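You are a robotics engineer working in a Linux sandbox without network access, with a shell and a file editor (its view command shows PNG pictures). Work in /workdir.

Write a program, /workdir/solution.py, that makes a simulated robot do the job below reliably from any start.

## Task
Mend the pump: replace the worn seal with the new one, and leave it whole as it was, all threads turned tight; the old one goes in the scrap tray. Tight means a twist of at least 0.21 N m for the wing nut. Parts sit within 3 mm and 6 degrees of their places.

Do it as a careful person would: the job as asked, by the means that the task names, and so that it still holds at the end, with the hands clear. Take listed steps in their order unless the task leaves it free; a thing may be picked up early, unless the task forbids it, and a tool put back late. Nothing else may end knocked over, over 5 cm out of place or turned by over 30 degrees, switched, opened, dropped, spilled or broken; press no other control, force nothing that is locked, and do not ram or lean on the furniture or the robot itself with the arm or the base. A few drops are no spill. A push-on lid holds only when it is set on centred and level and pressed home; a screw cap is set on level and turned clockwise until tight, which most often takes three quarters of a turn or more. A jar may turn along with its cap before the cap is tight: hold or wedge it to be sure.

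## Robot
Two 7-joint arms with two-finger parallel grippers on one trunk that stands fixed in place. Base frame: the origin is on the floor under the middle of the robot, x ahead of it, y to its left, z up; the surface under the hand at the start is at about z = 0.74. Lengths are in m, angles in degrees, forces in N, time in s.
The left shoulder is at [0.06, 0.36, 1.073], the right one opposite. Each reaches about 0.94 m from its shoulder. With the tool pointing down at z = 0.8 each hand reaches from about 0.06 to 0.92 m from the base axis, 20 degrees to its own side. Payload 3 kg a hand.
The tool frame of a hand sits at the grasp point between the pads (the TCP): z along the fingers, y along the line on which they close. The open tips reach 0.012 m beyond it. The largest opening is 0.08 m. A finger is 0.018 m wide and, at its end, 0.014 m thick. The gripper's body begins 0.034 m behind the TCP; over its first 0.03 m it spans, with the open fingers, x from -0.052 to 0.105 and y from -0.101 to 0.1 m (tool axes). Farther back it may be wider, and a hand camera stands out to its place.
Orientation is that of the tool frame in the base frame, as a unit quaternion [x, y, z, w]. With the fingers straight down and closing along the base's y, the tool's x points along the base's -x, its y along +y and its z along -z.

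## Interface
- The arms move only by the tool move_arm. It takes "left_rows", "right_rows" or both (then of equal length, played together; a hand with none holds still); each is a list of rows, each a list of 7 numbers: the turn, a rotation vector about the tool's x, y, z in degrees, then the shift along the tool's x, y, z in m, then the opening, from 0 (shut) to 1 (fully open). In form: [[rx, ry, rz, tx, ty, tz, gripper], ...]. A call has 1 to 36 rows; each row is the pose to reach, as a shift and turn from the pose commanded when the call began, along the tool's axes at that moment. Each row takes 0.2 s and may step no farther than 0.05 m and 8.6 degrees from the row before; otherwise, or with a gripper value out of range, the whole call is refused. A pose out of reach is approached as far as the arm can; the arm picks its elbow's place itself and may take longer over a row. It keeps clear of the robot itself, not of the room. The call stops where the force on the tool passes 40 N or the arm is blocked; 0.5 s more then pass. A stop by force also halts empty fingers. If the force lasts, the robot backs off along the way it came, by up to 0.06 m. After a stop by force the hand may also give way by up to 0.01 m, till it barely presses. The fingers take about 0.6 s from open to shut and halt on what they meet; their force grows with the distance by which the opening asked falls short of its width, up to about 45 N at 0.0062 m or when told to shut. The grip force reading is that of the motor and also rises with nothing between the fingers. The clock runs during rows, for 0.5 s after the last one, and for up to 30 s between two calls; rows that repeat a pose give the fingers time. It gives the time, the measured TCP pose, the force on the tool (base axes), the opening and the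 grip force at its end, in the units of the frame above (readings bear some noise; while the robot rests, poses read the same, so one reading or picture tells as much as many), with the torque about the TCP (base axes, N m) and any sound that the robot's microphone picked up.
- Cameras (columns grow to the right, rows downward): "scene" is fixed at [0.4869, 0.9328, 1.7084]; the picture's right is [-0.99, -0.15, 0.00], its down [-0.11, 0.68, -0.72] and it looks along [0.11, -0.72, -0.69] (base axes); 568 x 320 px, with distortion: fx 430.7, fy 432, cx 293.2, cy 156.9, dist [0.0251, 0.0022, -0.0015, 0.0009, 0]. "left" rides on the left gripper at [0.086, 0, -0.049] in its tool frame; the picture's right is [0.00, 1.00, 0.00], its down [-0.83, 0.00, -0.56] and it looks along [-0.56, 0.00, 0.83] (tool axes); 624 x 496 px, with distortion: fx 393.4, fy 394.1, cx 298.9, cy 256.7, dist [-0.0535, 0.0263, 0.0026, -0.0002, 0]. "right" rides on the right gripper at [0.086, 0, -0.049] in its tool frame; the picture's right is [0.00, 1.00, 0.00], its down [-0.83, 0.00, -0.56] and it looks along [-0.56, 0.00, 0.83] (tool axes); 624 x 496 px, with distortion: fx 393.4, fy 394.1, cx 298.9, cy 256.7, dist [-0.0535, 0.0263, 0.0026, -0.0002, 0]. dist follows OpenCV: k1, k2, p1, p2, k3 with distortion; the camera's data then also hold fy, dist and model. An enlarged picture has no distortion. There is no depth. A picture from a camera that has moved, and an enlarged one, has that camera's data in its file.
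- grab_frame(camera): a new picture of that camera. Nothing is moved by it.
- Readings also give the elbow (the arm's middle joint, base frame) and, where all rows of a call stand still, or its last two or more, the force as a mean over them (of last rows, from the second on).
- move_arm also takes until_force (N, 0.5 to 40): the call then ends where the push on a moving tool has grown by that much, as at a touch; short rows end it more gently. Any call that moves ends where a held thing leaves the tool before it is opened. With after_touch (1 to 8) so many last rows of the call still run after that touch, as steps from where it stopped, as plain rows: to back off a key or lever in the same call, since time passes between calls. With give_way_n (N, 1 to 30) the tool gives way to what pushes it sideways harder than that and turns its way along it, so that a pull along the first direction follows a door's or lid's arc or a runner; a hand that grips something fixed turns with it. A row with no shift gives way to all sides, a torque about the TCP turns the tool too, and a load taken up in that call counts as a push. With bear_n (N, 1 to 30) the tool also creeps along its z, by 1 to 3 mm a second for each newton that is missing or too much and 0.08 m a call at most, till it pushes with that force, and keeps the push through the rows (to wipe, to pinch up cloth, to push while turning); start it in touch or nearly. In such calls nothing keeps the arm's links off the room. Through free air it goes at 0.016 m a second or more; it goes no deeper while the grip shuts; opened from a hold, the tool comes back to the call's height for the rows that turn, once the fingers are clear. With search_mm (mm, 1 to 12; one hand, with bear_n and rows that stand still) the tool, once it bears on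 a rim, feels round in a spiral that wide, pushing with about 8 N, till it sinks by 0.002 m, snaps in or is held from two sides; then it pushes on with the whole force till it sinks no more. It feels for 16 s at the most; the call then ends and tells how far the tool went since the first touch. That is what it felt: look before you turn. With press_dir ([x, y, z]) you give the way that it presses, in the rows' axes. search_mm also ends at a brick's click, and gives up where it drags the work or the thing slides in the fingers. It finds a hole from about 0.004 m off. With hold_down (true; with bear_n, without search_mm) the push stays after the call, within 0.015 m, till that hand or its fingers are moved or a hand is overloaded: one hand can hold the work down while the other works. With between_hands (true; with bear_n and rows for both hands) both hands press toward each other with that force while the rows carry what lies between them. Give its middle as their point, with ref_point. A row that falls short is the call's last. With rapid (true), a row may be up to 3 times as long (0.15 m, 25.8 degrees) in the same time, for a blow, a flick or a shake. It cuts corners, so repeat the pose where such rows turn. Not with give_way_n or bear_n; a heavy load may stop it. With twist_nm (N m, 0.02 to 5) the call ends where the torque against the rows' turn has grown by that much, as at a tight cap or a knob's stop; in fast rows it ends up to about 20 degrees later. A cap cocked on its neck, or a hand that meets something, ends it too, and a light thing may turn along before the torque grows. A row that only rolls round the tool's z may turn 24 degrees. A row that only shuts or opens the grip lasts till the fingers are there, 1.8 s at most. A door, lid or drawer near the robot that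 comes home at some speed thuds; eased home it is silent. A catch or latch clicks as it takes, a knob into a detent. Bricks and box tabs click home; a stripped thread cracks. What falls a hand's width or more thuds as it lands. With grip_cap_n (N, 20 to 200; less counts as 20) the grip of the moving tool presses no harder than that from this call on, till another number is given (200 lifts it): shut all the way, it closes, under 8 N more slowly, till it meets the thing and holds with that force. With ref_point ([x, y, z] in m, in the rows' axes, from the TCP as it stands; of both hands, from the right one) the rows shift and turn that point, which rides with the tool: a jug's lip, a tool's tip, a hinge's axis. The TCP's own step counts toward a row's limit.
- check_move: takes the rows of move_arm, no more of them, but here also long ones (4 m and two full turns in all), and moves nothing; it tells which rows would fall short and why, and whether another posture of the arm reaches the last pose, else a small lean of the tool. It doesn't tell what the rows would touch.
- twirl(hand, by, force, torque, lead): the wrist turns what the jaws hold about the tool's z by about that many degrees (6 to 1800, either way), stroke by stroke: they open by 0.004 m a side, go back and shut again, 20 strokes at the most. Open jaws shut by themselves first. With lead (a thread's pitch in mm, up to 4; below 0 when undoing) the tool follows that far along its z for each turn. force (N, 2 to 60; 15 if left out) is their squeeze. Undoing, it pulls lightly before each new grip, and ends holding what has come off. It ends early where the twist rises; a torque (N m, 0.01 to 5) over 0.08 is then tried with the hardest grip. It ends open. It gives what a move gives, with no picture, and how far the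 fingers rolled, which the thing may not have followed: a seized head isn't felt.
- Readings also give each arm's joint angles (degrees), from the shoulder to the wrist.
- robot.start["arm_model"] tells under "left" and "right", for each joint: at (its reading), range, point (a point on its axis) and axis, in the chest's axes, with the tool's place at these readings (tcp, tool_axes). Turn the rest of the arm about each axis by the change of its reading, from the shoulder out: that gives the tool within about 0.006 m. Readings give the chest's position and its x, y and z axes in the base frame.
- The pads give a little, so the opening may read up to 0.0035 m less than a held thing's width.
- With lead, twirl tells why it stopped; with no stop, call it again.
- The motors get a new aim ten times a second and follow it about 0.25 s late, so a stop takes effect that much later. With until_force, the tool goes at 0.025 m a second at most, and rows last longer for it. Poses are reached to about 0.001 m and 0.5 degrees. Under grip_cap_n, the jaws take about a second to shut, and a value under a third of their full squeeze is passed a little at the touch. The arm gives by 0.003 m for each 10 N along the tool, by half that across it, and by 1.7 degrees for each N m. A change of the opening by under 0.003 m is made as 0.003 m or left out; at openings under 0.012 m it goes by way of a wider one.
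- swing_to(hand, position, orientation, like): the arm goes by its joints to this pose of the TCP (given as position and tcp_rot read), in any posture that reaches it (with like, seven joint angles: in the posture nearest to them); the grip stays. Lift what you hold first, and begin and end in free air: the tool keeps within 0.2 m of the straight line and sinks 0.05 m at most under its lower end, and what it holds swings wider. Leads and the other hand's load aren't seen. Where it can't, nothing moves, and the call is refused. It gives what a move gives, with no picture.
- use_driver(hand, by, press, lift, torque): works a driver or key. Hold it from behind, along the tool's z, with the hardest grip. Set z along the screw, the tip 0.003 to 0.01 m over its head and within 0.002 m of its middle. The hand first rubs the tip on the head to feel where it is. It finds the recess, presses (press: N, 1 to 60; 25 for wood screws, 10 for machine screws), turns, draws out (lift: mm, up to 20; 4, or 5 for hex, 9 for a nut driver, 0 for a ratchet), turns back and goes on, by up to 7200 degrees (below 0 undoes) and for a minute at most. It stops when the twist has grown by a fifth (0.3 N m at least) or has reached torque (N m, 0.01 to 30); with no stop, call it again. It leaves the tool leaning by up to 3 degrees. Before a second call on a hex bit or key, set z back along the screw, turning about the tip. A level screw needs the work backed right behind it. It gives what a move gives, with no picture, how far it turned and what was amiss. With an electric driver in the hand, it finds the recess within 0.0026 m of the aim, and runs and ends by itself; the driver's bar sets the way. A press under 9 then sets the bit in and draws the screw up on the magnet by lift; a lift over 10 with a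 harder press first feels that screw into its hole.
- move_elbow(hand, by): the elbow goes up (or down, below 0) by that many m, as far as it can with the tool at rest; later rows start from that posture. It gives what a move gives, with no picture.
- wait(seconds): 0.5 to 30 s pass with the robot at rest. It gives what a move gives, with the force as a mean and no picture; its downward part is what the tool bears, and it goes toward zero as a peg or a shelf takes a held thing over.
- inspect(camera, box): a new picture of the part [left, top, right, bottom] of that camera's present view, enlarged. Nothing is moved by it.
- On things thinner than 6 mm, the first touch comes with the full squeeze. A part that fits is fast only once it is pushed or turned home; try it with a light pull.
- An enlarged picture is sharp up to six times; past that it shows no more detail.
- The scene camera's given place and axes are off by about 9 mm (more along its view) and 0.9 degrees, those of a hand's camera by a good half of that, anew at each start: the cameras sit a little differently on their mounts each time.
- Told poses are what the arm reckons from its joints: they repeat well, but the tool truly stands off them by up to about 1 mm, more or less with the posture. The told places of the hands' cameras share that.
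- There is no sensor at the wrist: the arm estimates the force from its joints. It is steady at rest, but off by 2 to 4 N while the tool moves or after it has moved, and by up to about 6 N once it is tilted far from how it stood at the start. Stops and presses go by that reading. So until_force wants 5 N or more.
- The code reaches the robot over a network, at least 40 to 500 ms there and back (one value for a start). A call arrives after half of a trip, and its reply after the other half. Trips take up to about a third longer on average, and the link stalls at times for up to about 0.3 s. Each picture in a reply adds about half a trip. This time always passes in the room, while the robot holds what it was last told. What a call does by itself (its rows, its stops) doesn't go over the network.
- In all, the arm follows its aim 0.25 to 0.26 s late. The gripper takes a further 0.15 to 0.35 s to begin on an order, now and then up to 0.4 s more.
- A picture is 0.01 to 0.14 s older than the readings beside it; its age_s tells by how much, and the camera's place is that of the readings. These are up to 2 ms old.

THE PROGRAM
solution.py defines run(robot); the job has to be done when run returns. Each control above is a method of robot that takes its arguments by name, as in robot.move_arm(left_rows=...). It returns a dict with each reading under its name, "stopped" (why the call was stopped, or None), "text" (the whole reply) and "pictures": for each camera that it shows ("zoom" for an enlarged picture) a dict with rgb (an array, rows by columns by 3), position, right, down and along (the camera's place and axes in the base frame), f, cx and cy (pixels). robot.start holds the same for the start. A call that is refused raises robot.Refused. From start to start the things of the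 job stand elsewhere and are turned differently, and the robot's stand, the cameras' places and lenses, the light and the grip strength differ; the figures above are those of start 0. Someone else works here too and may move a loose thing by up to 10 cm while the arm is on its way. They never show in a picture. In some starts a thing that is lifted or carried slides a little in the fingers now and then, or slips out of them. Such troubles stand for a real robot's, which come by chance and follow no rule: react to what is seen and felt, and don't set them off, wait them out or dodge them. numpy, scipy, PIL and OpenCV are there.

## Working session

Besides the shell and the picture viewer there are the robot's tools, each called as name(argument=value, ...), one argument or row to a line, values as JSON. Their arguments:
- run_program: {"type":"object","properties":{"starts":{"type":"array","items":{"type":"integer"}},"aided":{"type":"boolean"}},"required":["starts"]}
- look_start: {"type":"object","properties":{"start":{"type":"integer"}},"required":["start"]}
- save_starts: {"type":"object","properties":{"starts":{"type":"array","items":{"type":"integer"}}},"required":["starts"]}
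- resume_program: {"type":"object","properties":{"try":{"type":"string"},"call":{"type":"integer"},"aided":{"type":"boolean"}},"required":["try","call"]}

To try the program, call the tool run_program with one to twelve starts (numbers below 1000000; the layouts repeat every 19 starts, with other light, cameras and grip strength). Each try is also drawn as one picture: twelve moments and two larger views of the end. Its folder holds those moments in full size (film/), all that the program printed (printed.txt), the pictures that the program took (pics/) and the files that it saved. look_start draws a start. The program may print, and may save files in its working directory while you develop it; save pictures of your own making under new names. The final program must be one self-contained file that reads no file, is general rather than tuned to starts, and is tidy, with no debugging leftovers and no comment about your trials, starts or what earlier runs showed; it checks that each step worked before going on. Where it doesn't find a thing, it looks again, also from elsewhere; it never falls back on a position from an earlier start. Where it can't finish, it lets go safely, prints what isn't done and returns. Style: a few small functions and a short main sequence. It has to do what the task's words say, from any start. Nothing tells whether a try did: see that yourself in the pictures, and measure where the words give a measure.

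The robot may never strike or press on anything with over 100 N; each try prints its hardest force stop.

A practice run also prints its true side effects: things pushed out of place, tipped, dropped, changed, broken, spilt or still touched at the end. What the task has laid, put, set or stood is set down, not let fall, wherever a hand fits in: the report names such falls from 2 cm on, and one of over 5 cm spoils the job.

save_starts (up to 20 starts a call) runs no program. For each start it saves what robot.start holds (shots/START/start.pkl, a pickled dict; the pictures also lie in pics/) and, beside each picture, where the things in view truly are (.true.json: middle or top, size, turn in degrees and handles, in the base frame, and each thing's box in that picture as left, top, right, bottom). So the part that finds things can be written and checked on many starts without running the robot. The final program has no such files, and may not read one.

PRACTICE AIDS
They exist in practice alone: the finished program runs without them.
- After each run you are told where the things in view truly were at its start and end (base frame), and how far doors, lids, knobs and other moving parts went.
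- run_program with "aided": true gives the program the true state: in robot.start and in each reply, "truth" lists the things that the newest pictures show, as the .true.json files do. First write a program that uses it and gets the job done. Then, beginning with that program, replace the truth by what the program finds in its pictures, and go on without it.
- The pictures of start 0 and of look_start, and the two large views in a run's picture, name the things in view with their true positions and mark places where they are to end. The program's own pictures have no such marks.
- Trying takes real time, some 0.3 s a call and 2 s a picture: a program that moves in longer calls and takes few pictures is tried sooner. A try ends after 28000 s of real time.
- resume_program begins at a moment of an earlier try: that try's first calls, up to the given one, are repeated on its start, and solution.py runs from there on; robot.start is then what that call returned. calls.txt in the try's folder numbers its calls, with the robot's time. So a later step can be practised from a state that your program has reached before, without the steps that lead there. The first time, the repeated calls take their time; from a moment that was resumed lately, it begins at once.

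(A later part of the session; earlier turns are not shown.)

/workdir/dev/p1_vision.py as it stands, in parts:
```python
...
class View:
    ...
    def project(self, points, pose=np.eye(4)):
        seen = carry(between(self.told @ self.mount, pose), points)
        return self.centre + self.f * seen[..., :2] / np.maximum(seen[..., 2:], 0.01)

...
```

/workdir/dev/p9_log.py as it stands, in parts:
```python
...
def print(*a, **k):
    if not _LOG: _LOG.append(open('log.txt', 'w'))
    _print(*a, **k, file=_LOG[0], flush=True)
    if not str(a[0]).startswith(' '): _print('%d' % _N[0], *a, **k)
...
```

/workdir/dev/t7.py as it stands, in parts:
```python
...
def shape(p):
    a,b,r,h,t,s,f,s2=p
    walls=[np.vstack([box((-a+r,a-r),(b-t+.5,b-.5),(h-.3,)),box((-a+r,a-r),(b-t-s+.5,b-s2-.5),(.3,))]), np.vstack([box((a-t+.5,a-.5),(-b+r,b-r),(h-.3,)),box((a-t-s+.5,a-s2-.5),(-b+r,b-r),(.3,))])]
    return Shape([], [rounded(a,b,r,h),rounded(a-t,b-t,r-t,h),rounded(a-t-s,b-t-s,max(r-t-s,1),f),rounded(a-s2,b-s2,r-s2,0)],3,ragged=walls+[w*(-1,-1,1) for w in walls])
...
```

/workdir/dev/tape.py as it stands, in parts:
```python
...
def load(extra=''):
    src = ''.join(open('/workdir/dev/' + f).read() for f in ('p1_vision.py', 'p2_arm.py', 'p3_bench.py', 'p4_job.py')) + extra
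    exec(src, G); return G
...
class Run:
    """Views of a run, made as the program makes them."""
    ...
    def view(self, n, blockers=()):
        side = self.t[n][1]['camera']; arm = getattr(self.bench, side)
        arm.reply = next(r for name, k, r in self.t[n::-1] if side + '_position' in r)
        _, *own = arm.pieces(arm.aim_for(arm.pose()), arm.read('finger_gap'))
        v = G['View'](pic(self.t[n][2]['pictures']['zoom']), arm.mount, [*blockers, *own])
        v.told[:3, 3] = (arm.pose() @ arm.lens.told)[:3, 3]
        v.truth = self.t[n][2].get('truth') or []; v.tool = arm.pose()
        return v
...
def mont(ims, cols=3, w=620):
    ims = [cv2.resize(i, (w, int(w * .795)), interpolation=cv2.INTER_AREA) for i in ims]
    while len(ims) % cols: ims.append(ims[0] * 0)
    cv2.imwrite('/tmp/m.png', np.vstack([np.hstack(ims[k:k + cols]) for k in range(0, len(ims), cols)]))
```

run_program(
  starts=[7,8,11,12,412,414],
  aided=true,
)

```text
start 7: the program ran to its end; ended at 2061 s after 1048 calls; force stops 0; side effects: none; picture: runs/043_start7/film.png
truly, at the start (base frame, m): new seal middle [0.772, 0.233, 0.747], turned 15.0 degrees; three eared casing middle [0.726, 0.11, 0.823], turned -90.0 degrees; wing nut middle [0.776, 0.11, 0.826], turned -90.0 degrees; wing nut middle [0.703, 0.156, 0.826], turned -90.0 degrees; wing nut middle [0.703, 0.064, 0.826], turned -90.0 degrees; scrap top [0.785, -0.14, 0.744], turned -90.0 degrees
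truly, at the end (base frame, m): new seal middle [0.725, 0.11, 0.796], turned 139.0 degrees; three eared casing middle [0.726, 0.11, 0.823], turned -90.0 degrees; wing nut middle [0.776, 0.11, 0.826], turned -26.0 degrees; wing nut middle [0.703, 0.156, 0.826], turned 29.0 degrees; wing nut middle [0.703, 0.064, 0.826], turned 31.0 degrees; worn seal middle [0.786, -0.138, 0.751], turned -91.0 degrees; scrap top [0.785, -0.14, 0.744], turned -90.0 degrees
ound new seal [754. 238. 747.] tilt 0 in 20 calls TRUE [0.753, 0.239, 0.747] yaw 87.0 tilt 0
385 inject impeller at row 0 of 15 [0.665 0.228 0.788] 
388 Trying again: the impeller left the fingers
413 found impeller [624. 308. 749.] tilt 0 in 25 calls TRUE [0.624, 0.309, 0.749] yaw -92.0 tilt 0
455 found retainer [527. 226. 746.] tilt 179 in 15 calls TRUE [0.527, 0.228, 0.747] yaw -38.0 tilt 0
463 inject retainer at row 13 of 25 [0.522 0.227 0.78 ] 
466 Trying again: the retainer left the fingers
476 found retainer [528. 276. 748.] tilt 179 in 10 calls TRUE [0.528, 0.278, 0.746] yaw 113.0 tilt 180
500 found retainer [523. 283. 750.] tilt 95 in 12 calls TRUE [0.524, 0.285, 0.749] yaw -44.0 tilt 86
520 found retainer [528. 268. 746.] tilt 179 in 8 calls TRUE [0.528, 0.269, 0.746] yaw -85.0 tilt 180
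542 found retainer [521. 265. 750.] tilt 92 in 11 calls TRUE [0.522, 0.267, 0.749] yaw 125.0 tilt 90
552 Trying again: the retainer left the fingers
566 found retainer [526. 264. 747.] tilt 179 in 14 calls TRUE [0.526, 0.265, 0.746] yaw 128.0 tilt 180
591 found retainer [524. 263. 750.] tilt 91 in 14 calls TRUE [0.524, 0.265, 0.749] yaw -48.0 tilt 90
613 found retainer [524. 248. 746.] tilt 179 in 10 calls 
638 found retainer [523. 244. 750.] tilt 91 in 14 calls TRUE [0.523, 0.246, 0.749] yaw 131.0 tilt 90
661 found retainer [524. 228. 748.] tilt 179 in 12 calls TRUE [0.524, 0.23, 0.746] yaw 126.0 tilt 180
687 found retainer [535. 239. 747.] tilt 179 in 14 calls TRUE [0.535, 0.241, 0.746] yaw 28.0 tilt 180
713 found retainer [520. 248. 750.] tilt 85 in 15 calls TRUE [0.52, 0.249, 0.749] yaw -51.0 tilt 86
738 found retainer [527. 248. 746.] tilt 179 in 14 calls TRUE [0.528, 0.249, 0.747] yaw -83.0 tilt 0
766 found retainer [529. 246. 750.] tilt 90 in 17 calls TRUE [0.529, 0.248, 0.749] yaw 134.0 tilt 90
766 Trying again: the retainer cannot be taken as needed
778 found retainer [529. 247. 750.] tilt 90 in 12 calls TRUE [0.529, 0.248, 0.749] yaw 134.0 tilt 90
804 found retainer [528. 247. 746.] tilt 0 in 15 calls TRUE [0.528, 0.248, 0.747] yaw 80.0 tilt 0
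841 Trying again: the wing nut 3 is not where it was
859 found wing nut 3 [806. 265. 748.] tilt 0 in 18 calls TRUE [0.807, 0.267, 0.748] yaw -28.0 tilt 0
966 inject wing nut 1 at row 2 of 17 [0.618 0.151 0.814] 
969 Trying again: the wing nut 1 left the fingers
997 found wing nut 1 [586. 149. 748.] tilt 0 in 28 calls TRUE [0.586, 0.15, 0.748] yaw 6.0 tilt 0
1046 The pump is mended and the worn seal is in the tray.

start 8: the program ran to its end; ended at 1849 s after 870 calls; force stops 0; side effects: none; picture: runs/043_start8/film.png
truly, at the start (base frame, m): new seal middle [0.677, -0.128, 0.747], turned 56.0 degrees; three eared casing middle [0.726, 0.01, 0.823], turned -90.0 degrees; wing nut middle [0.776, 0.01, 0.826], turned -90.0 degrees; wing nut middle [0.703, 0.056, 0.826], turned -90.0 degrees; wing nut middle [0.703, -0.036, 0.826], turned -90.0 degrees; scrap top [0.785, -0.24, 0.744], turned -90.0 degrees
truly, at the end (base frame, m): new seal middle [0.725, 0.009, 0.796], turned -53.0 degrees; three eared casing middle [0.726, 0.01, 0.823], turned -89.0 degrees; wing nut middle [0.776, 0.01, 0.826], turned -25.0 degrees; wing nut middle [0.703, 0.056, 0.826], turned 45.0 degrees; wing nut middle [0.703, -0.036, 0.826], turned 24.0 degrees; worn seal middle [0.786, -0.239, 0.751], turned -71.0 degrees; scrap top [0.785, -0.24, 0.744], turned -90.0 degrees
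160 inject worn seal at row 6 of 16 [0.55  0.011 0.781] 
163 Trying again: the worn seal left the fingers
179 found worn seal [622.  12. 747.] tilt 0 in 16 calls TRUE [0.622, 0.012, 0.747] yaw -86.0 tilt 0
188 inject worn seal at row 1 of 18 [ 0.677 -0.071  0.804] 
191 Trying again: the worn seal left the fingers
224 found worn seal [624.   6. 747.] tilt 0 in 33 calls TRUE [0.624, 0.006, 0.747] yaw -86.0 tilt 0
247 inject new seal at row 5 of 12 [0.724 0.01  0.857] 
250 Trying again: the new seal left the fingers
275 found new seal [715. -78. 747.] tilt 0 in 25 calls TRUE [0.715, -0.079, 0.747] yaw -31.0 tilt 0
291 Trying again: the new seal is not where it was
308 found new seal [ 581. -238.  749.] tilt 1 in 17 calls TRUE [0.581, -0.239, 0.747] yaw -53.0 tilt 0
329 inject new seal at row 7 of 21 [ 0.654 -0.082  0.81 ] 
332 Trying again: the new seal left the fingers
360 found new seal [ 618. -128.  747.] tilt 0 in 28 calls TRUE [0.617, -0.128, 0.747] yaw -49.0 tilt 0
384 inject impeller at row 10 of 17 [0.725 0.01  0.862] 
387 Trying again: the impeller left the fingers
437 found impeller [666. -54. 755.] tilt 1 in 50 calls TRUE [0.665, -0.054, 0.755] yaw -83.0 tilt 0
473 inject retainer at row 4 of 15 [ 0.666 -0.023  0.833] 
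476 Trying again: the retainer left the fingers
503 found retainer [617. -49. 746.] tilt 0 in 27 calls TRUE [0.616, -0.049, 0.747] yaw -91.0 tilt 0
511 inject retainer at row 2 of 12 [ 0.671 -0.02   0.851] 
514 Trying again: the retainer left the fingers
541 found retainer [642. -37. 746.] tilt 0 in 27 calls TRUE [0.642, -0.038, 0.747] yaw -93.0 tilt 0
602 inject wing nut 3 at row 2 of 14 [0.744 0.09  0.84 ] 
605 Trying again: the wing nut 3 left the fingers
631 found wing nut 3 [720. 151. 748.] tilt 0 in 26 calls TRUE [0.72, 0.151, 0.748] yaw -16.0 tilt 0
640 inject wing nut 3 at row 2 of 36 [0.688 0.162 0.78 ] 
643 Trying again: the wing nut 3 left the fingers
659 found wing nut 3 [685. 136. 745.] tilt 118 in 16 calls TRUE [0.685, 0.136, 0.745] yaw -37.0 tilt 119
694 found wing nut 3 [553. 133. 747.] tilt 90 in 23 calls TRUE [0.552, 0.133, 0.746] yaw 111.0 tilt 90
716 found wing nut 3 [524. 131. 748.] tilt 0 in 10 calls TRUE [0.524, 0.13, 0.748] yaw 69.0 tilt 0
868 The pump is mended and the worn seal is in the tray.

start 11: the program ran to its end; ended at 1636 s after 795 calls; force stops 0; side effects: none; picture: runs/043_start11/film.png
truly, at the start (base frame, m): new seal middle [0.657, 0.157, 0.747], turned 103.0 degrees; three eared casing middle [0.726, 0.01, 0.823], turned -90.0 degrees; wing nut middle [0.776, 0.01, 0.826], turned -90.0 degrees; wing nut middle [0.703, 0.056, 0.826], turned -90.0 degrees; wing nut middle [0.703, -0.036, 0.826], turned -90.0 degrees; scrap top [0.601, -0.11, 0.744], turned -14.0 degrees; scrap tray middle [0.601, -0.11, 0.751], turned -14.0 degrees
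truly, at the end (base frame, m): new seal middle [0.725, 0.01, 0.796], turned 90.0 degrees; three eared casing middle [0.726, 0.01, 0.823], turned -90.0 degrees; wing nut middle [0.776, 0.01, 0.826], turned -33.0 degrees; wing nut middle [0.703, -0.036, 0.826], turned 2.0 degrees; wing nut middle [0.703, 0.056, 0.826], turned -160.0 degrees; worn seal middle [0.608, -0.114, 0.755], turned -100.0 degrees; scrap top [0.601, -0.11, 0.744], turned -14.0 degrees
57 inject wing nut 1 at row 14 of 19 [0.545 0.049 0.772] 
60 Trying again: the wing nut 1 left the fingers
92 found wing nut 1 [567.  50. 749.] tilt 0 in 32 calls TRUE [0.567, 0.05, 0.748] yaw -6.0 tilt 0
164 inject retainer at row 5 of 15 [0.605 0.077 0.78 ] 
167 Trying again: the retainer left the fingers
191 found retainer [642.   8. 747.] tilt 0 in 24 calls TRUE [0.641, 0.008, 0.747] yaw -121.0 tilt 0
214 inject impeller at row 9 of 16 [0.485 0.07  0.787] 
217 Trying again: the impeller left the fingers
234 found impeller [561.  41. 759.] tilt 22 in 17 calls TRUE [0.561, 0.041, 0.759] yaw -79.0 tilt 22
255 inject worn seal at row 7 of 14 [ 0.6   -0.112  0.782] 
258 Trying again: the worn seal left the fingers
283 found worn seal [615.  -1. 752.] tilt 90 in 25 calls TRUE [0.615, 0.0, 0.751] yaw 160.0 tilt 90
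319 found worn seal [ 608. -114.  757.] tilt 90 in 24 calls TRUE [0.608, -0.114, 0.755] yaw -100.0 tilt 90
330 found tray [ 603. -110.  753.] tilt 3 in 10 calls TRUE [0.601, -0.11, 0.751] yaw -14.0 tilt 0
339 inject new seal at row 6 of 14 [0.717 0.028 0.858] thud
342 Trying again: the new seal left the fingers
371 found new seal [683.  96. 747.] tilt 0 in 29 calls TRUE [0.683, 0.096, 0.747] yaw 98.0 tilt 0
379 inject new seal at row 8 of 19 [0.671 0.182 0.782] 
382 Trying again: the new seal left the fingers
399 found new seal [727. 133. 747.] tilt 0 in 17 calls 
527 inject wing nut 2 at row 9 of 17 [ 0.687 -0.035  0.852] 
530 Trying again: the wing nut 2 left the fingers
562 found wing nut 2 [585.  71. 749.] tilt 0 in 32 calls TRUE [0.585, 0.072, 0.748] yaw -36.0 tilt 0
571 Trying again: the wing nut 2 sits askew in the fingers
590 found wing nut 2 [505. -11. 749.] tilt 0 in 14 calls TRUE [0.505, -0.011, 0.748] yaw -48.0 tilt 0
645 Trying again: the wing nut 1 is not where it was
662 found wing nut 1 [633. -23. 745.] tilt 119 in 17 calls TRUE [0.633, -0.023, 0.745] yaw 83.0 tilt 119
688 found wing nut 1 [518. -31. 746.] tilt 122 in 15 calls TRUE [0.518, -0.03, 0.745] yaw -89.0 tilt 119
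713 found wing nut 1 [514. -31. 746.] tilt 88 in 13 calls TRUE [0.514, -0.031, 0.746] yaw -90.0 tilt 90
739 found wing nut 1 [506. -29. 749.] tilt 0 in 13 calls TRUE [0.506, -0.029, 0.748] yaw 150.0 tilt 0
793 The pump is mended and the worn seal is in the tray.

start 12: the program ran to its end; ended at 1352 s after 947 calls; force stops 0; side effects: none; picture: runs/043_start12/film.png
truly, at the start (base frame, m): new seal middle [0.655, -0.117, 0.747], turned -174.0 degrees; three eared casing middle [0.676, 0.01, 0.823], turned -90.0 degrees; wing nut middle [0.726, 0.01, 0.826], turned -90.0 degrees; wing nut middle [0.653, 0.056, 0.826], turned -90.0 degrees; wing nut middle [0.653, -0.036, 0.826], turned -90.0 degrees; scrap top [0.735, -0.24, 0.744], turned -90.0 degrees; scrap tray middle [0.735, -0.24, 0.751], turned -90.0 degrees
truly, at the end (base frame, m): 
151 Trying again: the impeller left the fingers
solution.py:352: RuntimeWarning: Mean of empty slice.
  scores = (sample(field, pixels) * doubled(normals[::stride])).sum(axis=2).mean(axis=1)
  ret = um.true_divide(
945 Stopped because the impeller is nowhere to be seen. Not done: remove impeller; scrap worn seal; slide_on new seal; slide_on impeller; press_on retainer; slide_on casing; screw_on wing nut 3; screw_on wing nut 2; screw_on wing nut 1

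start 412: the program ran to its end; ended at 1499 s after 1284 calls; force stops 0; side effects: none; picture: runs/043_start412/film.png
truly, at the start (base frame, m): new seal middle [0.609, 0.214, 0.747], turned 60.0 degrees; three eared casing middle [0.626, 0.06, 0.823], turned -90.0 degrees; impeller retainer middle [0.625, 0.06, 0.828], turned -90.0 degrees; wing nut middle [0.676, 0.06, 0.826], turned -90.0 degrees; wing nut middle [0.603, 0.106, 0.826], turned -90.0 degrees; wing nut middle [0.603, 0.014, 0.826], turned -90.0 degrees; scrap top [0.685, -0.19, 0.744], turned -90.0 degrees; scrap tray middle [0.685, -0.19, 0.751], turned -90.0 degrees; leaflet middle [0.851, 0.148, 0.873], turned -82.0 degrees
truly, at the end (base frame, m): new seal middle [0.609, 0.214, 0.747], turned 60.0 degrees; vaned impeller middle [0.62, 0.043, 0.822], turned -71.0 degrees; three eared casing middle [0.465, 0.301, 0.771], turned -92.0 degrees; impeller retainer middle [0.445, 0.121, 0.747], turned -89.0 degrees; wing nut middle [0.586, -0.14, 0.748], turned -20.0 degrees; wing nut middle [0.445, 0.062, 0.748], turned -8.0 degrees; wing nut middle [0.446, 0.0, 0.748], turned -20.0 degrees; worn seal middle [0.625, 0.06, 0.796], turned -99.0 degrees; scrap top [0.685, -0.19, 0.744], turned -90.0 degrees
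57 inject wing nut 1 at row 1 of 19 [0.552 0.104 0.831] 
60 Trying again: the wing nut 1 left the fingers
84 found wing nut 1 [459.  63. 746.] tilt 89 in 24 calls TRUE [0.457, 0.063, 0.746] yaw 42.0 tilt 90
93 inject wing nut 1 at row 9 of 19 [0.45  0.064 0.787] 
94 Trying again: the right hand did not get to its aim: injected
125 found wing nut 1 [448.  61. 749.] tilt 0 in 27 calls TRUE [0.445, 0.062, 0.748] yaw -8.0 tilt 0
149 found wing nut 1 [447.  62. 749.] tilt 0 in 24 calls TRUE [0.445, 0.062, 0.748] yaw -8.0 tilt 0
224 inject retainer at row 0 of 15 [0.566 0.08  0.84 ] 
227 Trying again: the retainer left the fingers
256 found retainer [626.  60. 830.] tilt 1 in 29 calls TRUE [0.625, 0.06, 0.83] yaw -89.0 tilt 0
280 inject impeller at row 0 of 17 [0.553 0.009 0.86 ] 
283 Trying again: the impeller left the fingers
solution.py:352: RuntimeWarning: Mean of empty slice.
  scores = (sample(field, pixels) * doubled(normals[::stride])).sum(axis=2).mean(axis=1)
  ret = um.true_divide(
664 found impeller [429. -69. 718.] tilt 85 in 381 calls 
664 Trying again: no hand can get at the impeller
1282 Stopped because the impeller is nowhere to be seen. Not done: remove impeller; scrap worn seal; slide_on new seal; slide_on impeller; press_on retainer; slide_on casing; screw_on wing nut 3; screw_on wing nut 2; screw_on wing nut 1

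start 414: the program ran to its end; ended at 1534 s after 697 calls; force stops 0; side effects: none; picture: runs/043_start414/film.png
truly, at the start (base frame, m): new seal middle [0.805, -0.002, 0.747], turned 128.0 degrees; three eared casing middle [0.726, 0.11, 0.823], turned -90.0 degrees; wing nut middle [0.776, 0.11, 0.826], turned -90.0 degrees; wing nut middle [0.703, 0.156, 0.826], turned -90.0 degrees; wing nut middle [0.703, 0.064, 0.826], turned -90.0 degrees; scrap top [0.785, -0.14, 0.744], turned -90.0 degrees; leaflet middle [0.969, 0.163, 0.873], turned -88.0 degrees; scrap tray middle [0.785, -0.14, 0.751], turned -90.0 degrees
truly, at the end (base frame, m): new seal middle [0.725, 0.11, 0.796], turned 45.0 degrees; three eared casing middle [0.725, 0.11, 0.823], turned -90.0 degrees; wing nut middle [0.776, 0.11, 0.826], turned -31.0 degrees; wing nut middle [0.703, 0.156, 0.826], turned 40.0 degrees; wing nut middle [0.703, 0.064, 0.826], turned 40.0 degrees; worn seal middle [0.789, -0.138, 0.751], turned -87.0 degrees; scrap top [0.785, -0.14, 0.744], turned -90.0 degrees
133 inject retainer at row 7 of 15 [0.566 0.199 0.78 ] 
136 Trying again: the retainer left the fingers
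150 found retainer [630. 167. 747.] tilt 0 in 14 calls TRUE [0.629, 0.167, 0.747] yaw -89.0 tilt 0
152 Trying again: the retainer is not where it was
256 found retainer [624. 222. 747.] tilt 0 in 104 calls TRUE [0.623, 0.221, 0.747] yaw -83.0 tilt 0
279 inject impeller at row 7 of 15 [0.635 0.29  0.787] 
282 Trying again: the impeller left the fingers
298 found impeller [668. 223. 749.] tilt 0 in 16 calls TRUE [0.668, 0.222, 0.749] yaw -90.0 tilt 0
318 inject worn seal at row 8 of 16 [0.507 0.11  0.782] 
321 Trying again: the worn seal left the fingers
333 found worn seal [599. 110. 747.] tilt 0 in 12 calls TRUE [0.599, 0.11, 0.747] yaw -84.0 tilt 0
355 inject new seal at row 0 of 34 [0.754 0.004 0.823] 
358 Trying again: the new seal left the fingers
387 found new seal [796.   5. 747.] tilt 0 in 29 calls TRUE [0.796, 0.005, 0.747] yaw 137.0 tilt 0
396 inject new seal at row 27 of 33 [0.505 0.01  0.776] 
399 Trying again: the new seal left the fingers
414 found new seal [533.   9. 751.] tilt 90 in 15 calls TRUE [0.533, 0.008, 0.751] yaw -15.0 tilt 90
440 found new seal [508.  10. 747.] tilt 0 in 15 calls TRUE [0.507, 0.01, 0.747] yaw 52.0 tilt 0
503 inject casing at row 8 of 18 [0.69  0.05  0.895] 
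506 Trying again: the casing left the fingers
524 found casing [677.  -7. 771.] tilt 0 in 18 calls TRUE [0.677, -0.007, 0.771] yaw -63.0 tilt 0
695 The pump is mended and the worn seal is in the tray.
```

```bash
cd /workdir/runs; awk '$1+0>=135 && $1+0<=300' 043_start12/log.txt | cut -c1-230 | head -60; grep inject 043_start12/log.txt; cat ../dev/tape.py
```

```text
  135 439s l lower<set_down n8 [0.4954 0.1109 0.7544] [  0.    0.  -19.9] F [1.3, -0.2, 3.2] Tz 0.41 gap 0.0166  
  136 440s l grip<let_go n2 [0.495  0.1112 0.754 ] [  0.    0.  -19.9] F [1.4, 0.2, 1.2] Tz 0.25 gap 0.0276  
  137 442s l let_go<set_down n3 [0.4947 0.1108 0.8036] [  0.    0.  -19.9] F [0.7, 0.1, 1.4] Tz 0.15 gap 0.0276  
    138 spot retainer span 0.008 agree 0.78 [0.496  0.1108 0.7399] yaw 0.2 tilt 0 moved [ 0.6 -0.1  0. ] TRUE [0.496, 0.11, 0.747] yaw -89.0 tilt 0
  139 445s l travel<take n9 [0.6745 0.0108 0.8741] [  0.1  -0.  -19.9] F [0.5, -0.2, 0.9] Tz -0.01 gap 0.0276  
    140 spot impeller span 0.008 agree 0.64 [0.6756 0.0105 0.8029] yaw -0.2 tilt 0 moved [ 0.7 -0.3  0. ] TRUE [0.675, 0.01, 0.812] yaw -90.0 tilt 0
  141 447s l settle<take n2 [0.6753 0.0103 0.8466] [  0.1  -0.1 -20.4] F [-0.4, -0.9, 2.0] Tz 0.09 gap 0.0276  
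  142 swing err [-0.3 -0.3  0.2] 
  143 450s l lower<take n9 [0.6759 0.0109 0.8241] [ -0.   -0.1 -20.4] F [-0.9, 0.8, 2.5] Tz 0.24 gap 0.0276  
  144 451s l grip<take n2 [0.6758 0.0108 0.8242] [ -0.   -0.1 -20.4] F [-0.6, 1.0, 2.4] Tz 0.22 gap 0.0182  
  145 453s l lift<prise_off n7 [0.6756 0.0111 0.846 ] [ -0.   -0.1 -20.4] F [-0.7, 0.2, -1.2] Tz -0.09 gap 0.0182  
  146 457s l prise_off<remove n13 [0.6754 0.0106 0.8455] [  0.    0.  -20.2] F [-0.7, 0.0, -0.4] Tz 0.05 gap 0.0182  
  147 459s l lift<prise_off n6 [0.6754 0.0107 0.8643] [  0.    0.  -20.2] F [-0.4, 0.5, 0.2] Tz -0.12 gap 0.0182  
    148 spot worn seal span 0.004 agree 0.62 [0.6751 0.0108 0.7889] yaw 0.1 tilt 0 moved [0.2 0.  0. ] TRUE [0.675, 0.01, 0.796] yaw -92.0 tilt 0
  149 461s l travel<set_down n15 [0.6253 0.1108 0.8562] [ -0.1  -0.1 -20.2] F [-0.2, -0.2, 0.4] Tz 0.05 gap 0.0  stopped in row 7 (left hand): the held thing left the tool; the commanded pose is now the measured one
  150 463s l grip<let_go n2 [0.6252 0.1107 0.8563] [ -0.   -0.1 -20.2] F [-0.3, -0.4, -0.1] Tz 0.18 gap 0.029  
  151 464s l let_go<travel n3 [0.6251 0.1112 0.906 ] [ -0.   -0.1 -20.2] F [-1.1, 0.4, 0.5] Tz 0.04 gap 0.029  
  151 hunt impeller from [0.6253 0.1108 0.8347] yaw -0.1 tilt 0
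  152 466s l travel<lookout n6 [0.5501 0.1113 0.9897] [-0.2  0.  -0.2] F [0.1, -0.2, -0.4] Tz 0.11 gap 0.0794  
    175 scan impeller span 0.12  tiles 22:
  176 488s l travel<lookout n16 [0.6249 0.1862 0.9896] [ -0.1   0.1 -90.2] F [-1.4, 0.4, 1.5] Tz 0.12 gap 0.0794  
    200 scan impeller span 0.12  tiles 23:
  201 513s l travel<lookout n27 [0.6057 0.0388 0.9898] [ 0.3  0.  74.8] F [-0.1, -0.7, 1.3] Tz 0.0 gap 0.0794  
    225 scan impeller span 0.12  tiles 23:
  226 540s l travel<lookout n36 [0.6947 0.1066 0.9893] [   0.    -0.1 -166.4] F [-0.4, 0.7, 0.5] Tz 0.29 gap 0.0794  
  227 541s l travel<lookout n4 [0.7005 0.1107 0.9902] [  -0.    -0.2 -180.1] F [-0.5, -1.0, 0.7] Tz 0.09 gap 0.0794  
    252 scan impeller span 0.12  tiles 24:
  253 565s l travel<lookout n29 [0.5508 0.1112 0.9901] [ 0.1 -0.3  0. ] F [0.8, 0.4, 2.1] Tz 0.18 gap 0.0794  
import pickle, numpy as np, cv2
from scipy.spatial.transform import Rotation
def read(run):
    out = []
    with open(f'/workdir/runs/{run}/log.pkl', 'rb') as f:
        try:
            while True: out.append(pickle.load(f))
        except EOFError: return out
def yaw(r, s='left'):
    R = Rotation.from_quat(r[s + '_tcp_rot']).as_matrix()
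    return np.degrees(np.arctan2(-R[1, 0], -R[0, 0]))

import re
G = {}
def load(extra=''):
    src = ''.join(open('/workdir/dev/' + f).read() for f in ('p1_vision.py', 'p2_arm.py', 'p3_bench.py', 'p4_job.py')) + extra
    exec(src, G); return G
def pic(p): return {**p, 'rgb': cv2.imdecode(p['rgb'], 1)}
class Run:
    """Views of a run, made as the program makes them."""
    def __init__(self, run):
        self.t = read(run); self.log = open(f'/workdir/runs/{run}/log.txt').read()
        st = dict(self.t[0][2]); st['pictures'] = {c: pic(p) for c, p in st['pictures'].items()}
        self.start = st
        class R: start = st
        self.bench = G['Bench'](R)
        m = re.findall(r'calib \[(.*?)\] yaw (\S+) tilt \S+ mount \[(.*?)\] \[(.*?)\]', self.log)
        f = lambda s: np.array(s.split(), float)
        self.bench.left.mount = G['frame'](f(m[1][2]) / 1000, f(m[1][3])); self.bench.right.mount = G['frame'](f(m[-1][2]) / 1000, f(m[-1][3]))
        self.bench.pump.pose = G['upright'](*f(m[1][0]), float(m[1][1])); self.bench.height = f(m[1][0])[2]
    def view(self, n, blockers=()):
        side = self.t[n][1]['camera']; arm = getattr(self.bench, side)
        arm.reply = next(r for name, k, r in self.t[n::-1] if side + '_position' in r)
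        _, *own = arm.pieces(arm.aim_for(arm.pose()), arm.read('finger_gap'))
        v = G['View'](pic(self.t[n][2]['pictures']['zoom']), arm.mount, [*blockers, *own])
        v.told[:3, 3] = (arm.pose() @ arm.lens.told)[:3, 3]
        v.truth = self.t[n][2].get('truth') or []; v.tool = arm.pose()
        return v
    def spots(self, pat):
        for m in re.finditer(r'(\d+) spot (%s) span (\S+) agree (\S+) \[(.*?)\] yaw (\S+) tilt (\S+).*?(?:TRUE (\[.*?\]) yaw (\S+) .*)?$' % pat, self.log, re.M):
            yield int(m[1]), m[2], G['upright'](*np.array(m[5].split(), float), float(m[6])), float(m[4]), m[9] and float(m[9])
def overlay(v, shape, pose, k=2):
    im = np.clip(np.exp(v.log) - 12, 0, 255).astype(np.uint8)[..., ::-1]
    im = cv2.resize(im, None, fx=k, fy=k, interpolation=cv2.INTER_CUBIC)
    pts, px, _ = v.outline(shape, pose)
    for p, s in zip(px, v.shows(pts, pose)): cv2.circle(im, tuple(np.round((p + .5) * k - .5).astype(int).tolist()), 1, (0, 255, 0) if s else (0, 0, 255), -1)
    return im
def mont(ims, cols=3, w=620):
    ims = [cv2.resize(i, (w, int(w * .795)), interpolation=cv2.INTER_AREA) for i in ims]
    while len(ims) % cols: ims.append(ims[0] * 0)
    cv2.imwrite('/tmp/m.png', np.vstack([np.hstack(ims[k:k + cols]) for k in range(0, len(ims), cols)]))
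```

View /workdir/runs/043_start12/film.png

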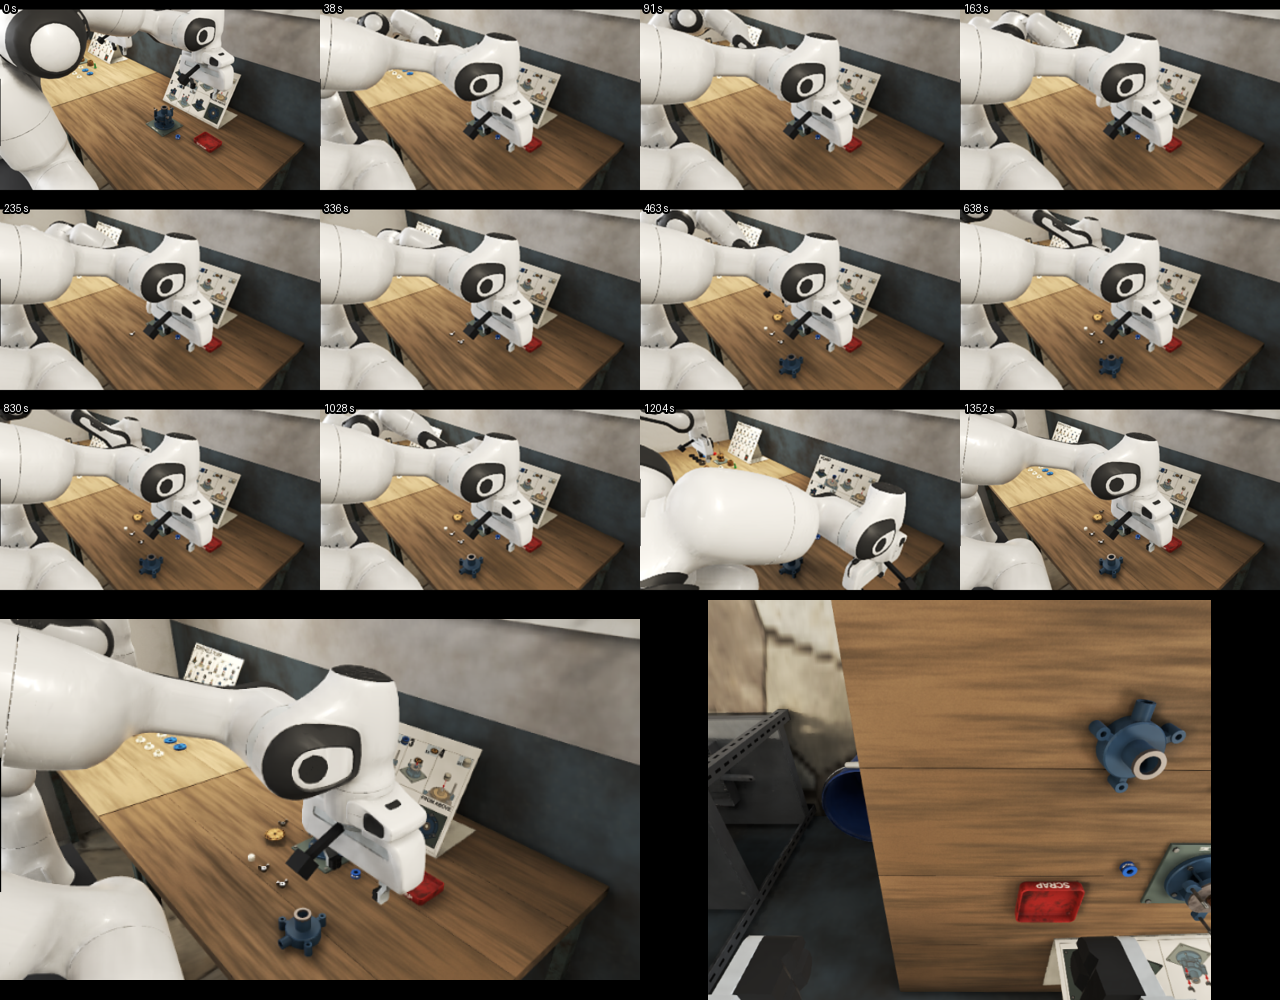

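```bash
cd /workdir/dev; python3 - <<'EOF'
from tape import *; globals().update(load())
R=Run('043_start12'); ims=[]
for n in range(153,253):
    if R.t[n][0]=='inspect':
        t=[x for x in (R.t[n][2].get('truth') or []) if 'vaned' in x['name']]
        if t: print(n,{k:v for k,v in t[0].items() if k in('centre','tilt','yaw','box')}); 
        if t and len(ims)<60: ims.append((n,t[0]))
import itertools
sel=[]
for lo,hi in ((153,175),(177,200),(202,225),(228,252)):
    c=[(n,t) for n,t in ims if lo<n<=hi]
    if c:
        def d(nt):
            v=R.view(nt[0]); return np.linalg.norm(v.project(np.array(nt[1]['centre']))-np.array(v.log.shape[1::-1])/2)
        sel.append(min(c,key=d)[0])
print(sel)
mont([cv2.imdecode(R.t[n][2]['pictures']['zoom']['rgb'],1)[...,::-1] for n in sel],2)
EOF
```

```text
[]Traceback (most recent call last):
  File "<stdin>", line 17, in <module>
  File "/workdir/dev/tape.py", line 51, in mont
    cv2.imwrite('/tmp/m.png', np.vstack([np.hstack(ims[k:k + cols]) for k in range(0, len(ims), cols)]))
                              ~~~~~~~~~^^^^^^^^^^^^^^^^^^^^^^^^^^^^^^^^^^^^^^^^^^^^^^^^^^^^^^^^^^^^^^^^
    return _nx.concatenate(arrs, 0, dtype=dtype, casting=casting)
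           ~~~~~~~~~~~~~~~^^^^^^^^^^^^^^^^^^^^^^^^^^^^^^^^^^^^^^^
ValueError: need at least one array to concatenate
```

View /tmp/m.png

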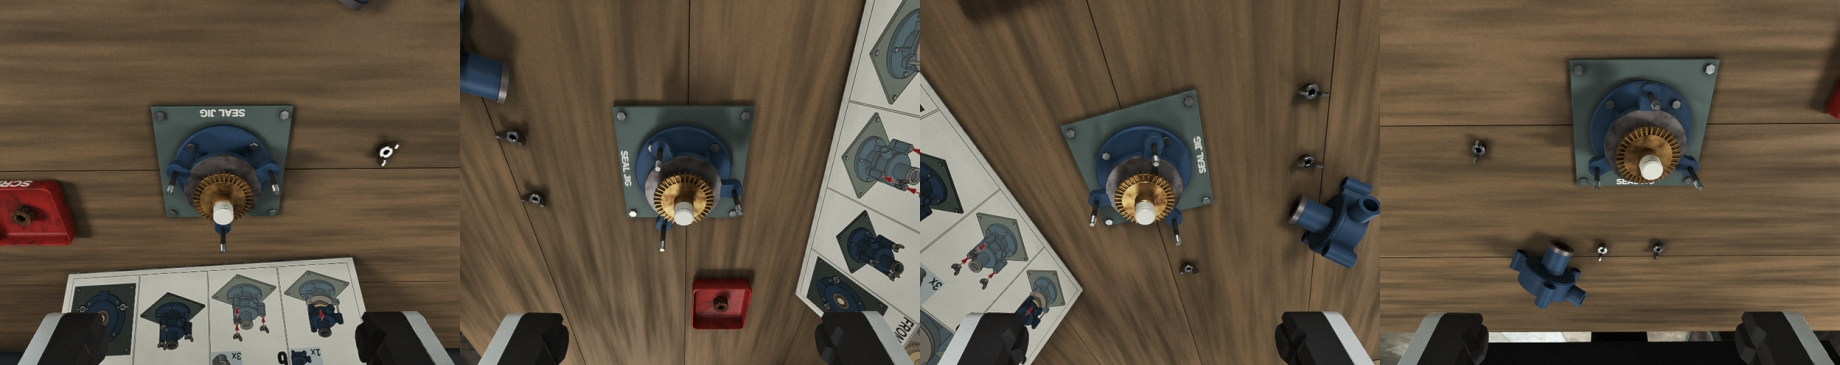

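```bash
cd /workdir/dev; python3 - <<'EOF'
from tape import *; globals().update(load())
R=Run('043_start12')
print([x['name'] for x in R.t[153][2].get('truth') or []])
mont([cv2.imdecode(R.t[n][2]['pictures']['zoom']['rgb'],1)[...,::-1] for n in (153,177,202,228,154,178)],3)
EOF
```

```text
[]
```

View /tmp/m.png

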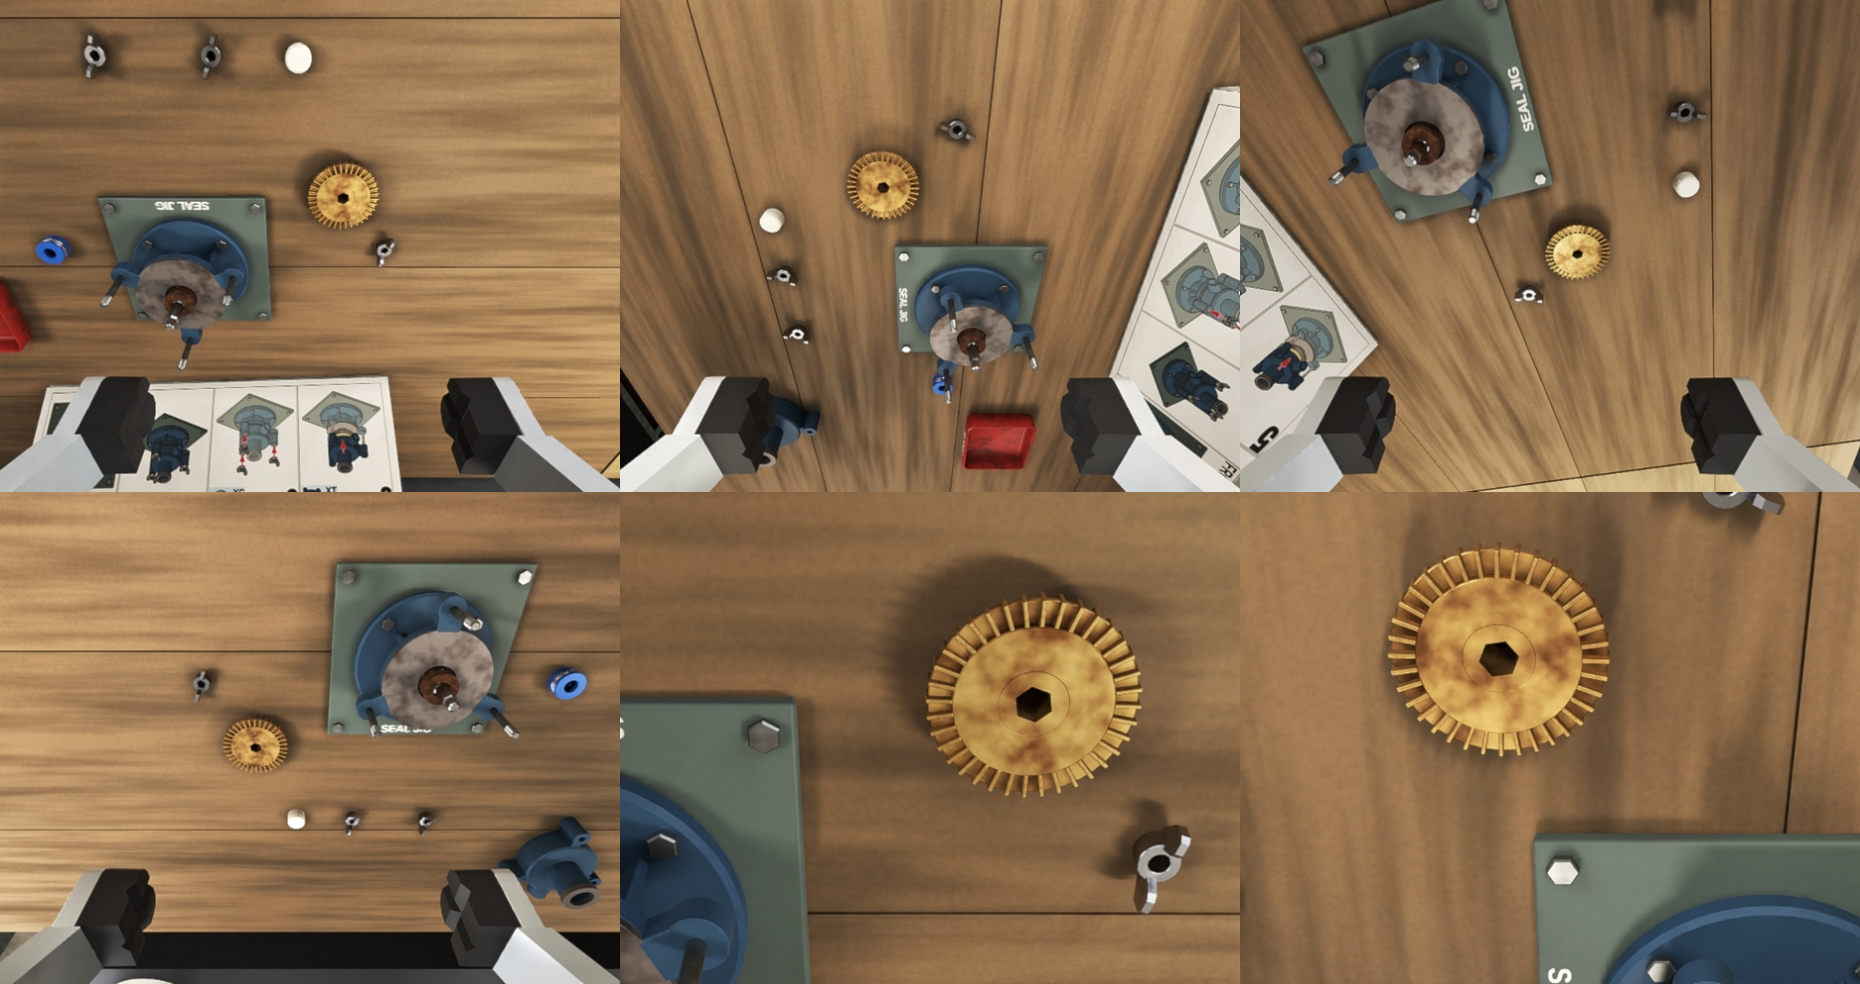

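```bash
cd /workdir/dev; awk '$1+0>=275 && $1+0<=670' ../runs/043_start412/log.txt | grep -v "travel<lookout" | cut -c1-250 | head -40; python3 - <<'EOF'
from tape import *; globals().update(load())
R=Run('043_start412')
w=[n for n in range(283,400) if R.t[n][0]=='inspect' and R.t[n-1][0]!='inspect']
print(w)
mont([cv2.imdecode(R.t[n][2]['pictures']['zoom']['rgb'],1)[...,::-1] for n in w[:6]],3)
EOF
```

```text
  275 640s l grip<take n2 [0.6268 0.0602 0.8244] [ -0.1   0.1 -20.1] F [-0.4, 2.5, 1.0] Tz 0.06 gap 0.018  
  276 642s l lift<prise_off n7 [0.6264 0.0604 0.8457] [ -0.1   0.1 -20.1] F [-0.7, 1.9, -3.2] Tz 0.03 gap 0.018  
  277 645s l prise_off<remove n13 [0.6268 0.0605 0.8454] [  0.1  -0.1 -20.5] F [-0.2, 2.0, -0.7] Tz 0.08 gap 0.018  
  278 647s l lift<prise_off n6 [0.6265 0.0605 0.8649] [  0.1  -0.1 -20.5] F [-0.3, 2.3, -2.5] Tz -0.25 gap 0.018  
    279 spot worn seal span 0.004 agree 0.69 [0.6263 0.0608 0.7893] yaw 0.1 tilt 0 moved [-0.   0.5  0. ] TRUE [0.625, 0.06, 0.796] yaw -95.0 tilt 0
  281 651s l travel<set_down n17 [0.5533 0.0094 0.8595] [  0.1  -0.1 -20. ] F [-1.3, 2.9, 0.6] Tz 0.14 gap 0.0  injected
  282 652s l grip<let_go n2 [0.5533 0.0094 0.8595] [  0.1  -0.1 -20. ] F [-1.3, 2.9, 0.7] Tz 0.13 gap 0.0292  
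  283 653s l let_go<travel n3 [0.554  0.009  0.9102] [  0.1  -0.1 -20. ] F [-0.1, -0.4, 0.1] Tz -0.03 gap 0.0292  
  283 hunt impeller from [0.5533 0.0094 0.838 ] yaw 0.0 tilt 0
    307 scan impeller span 0.12  tiles 22:
    333 scan impeller span 0.12  tiles 24:
    358 scan impeller span 0.12  tiles 23:
    386 scan impeller span 0.12  tiles 25:
    453 scan impeller span 0.30  tiles 65:
    518 scan impeller span 0.30  tiles 63:
    575 scan impeller span 0.30  tiles 55:
    625 scan impeller span 0.30  tiles 47:
    662 scan impeller span 0.15 askew tiles 35: 0.50 [ 0.4165 -0.0682  0.7683] yaw 94.8 tilt 85; 0.43 [0.629  0.0427 0.8203] yaw 129.5 tilt 63; 0.42 [0.4424 0.0436 0.7697] yaw -172.0 tilt 102; 0.42 [0.5945 0.033  0.7786] yaw -79.1 tilt 122;
    664 confirm impeller [ 0.42   -0.0684  0.7169] yaw 147.9 tilt 85 [0.53 0.4 ] 
  664 hunt impeller from [ 0.42   -0.0684  0.7169] yaw 147.9 tilt 85
[285, 309, 335, 361, 388]
```

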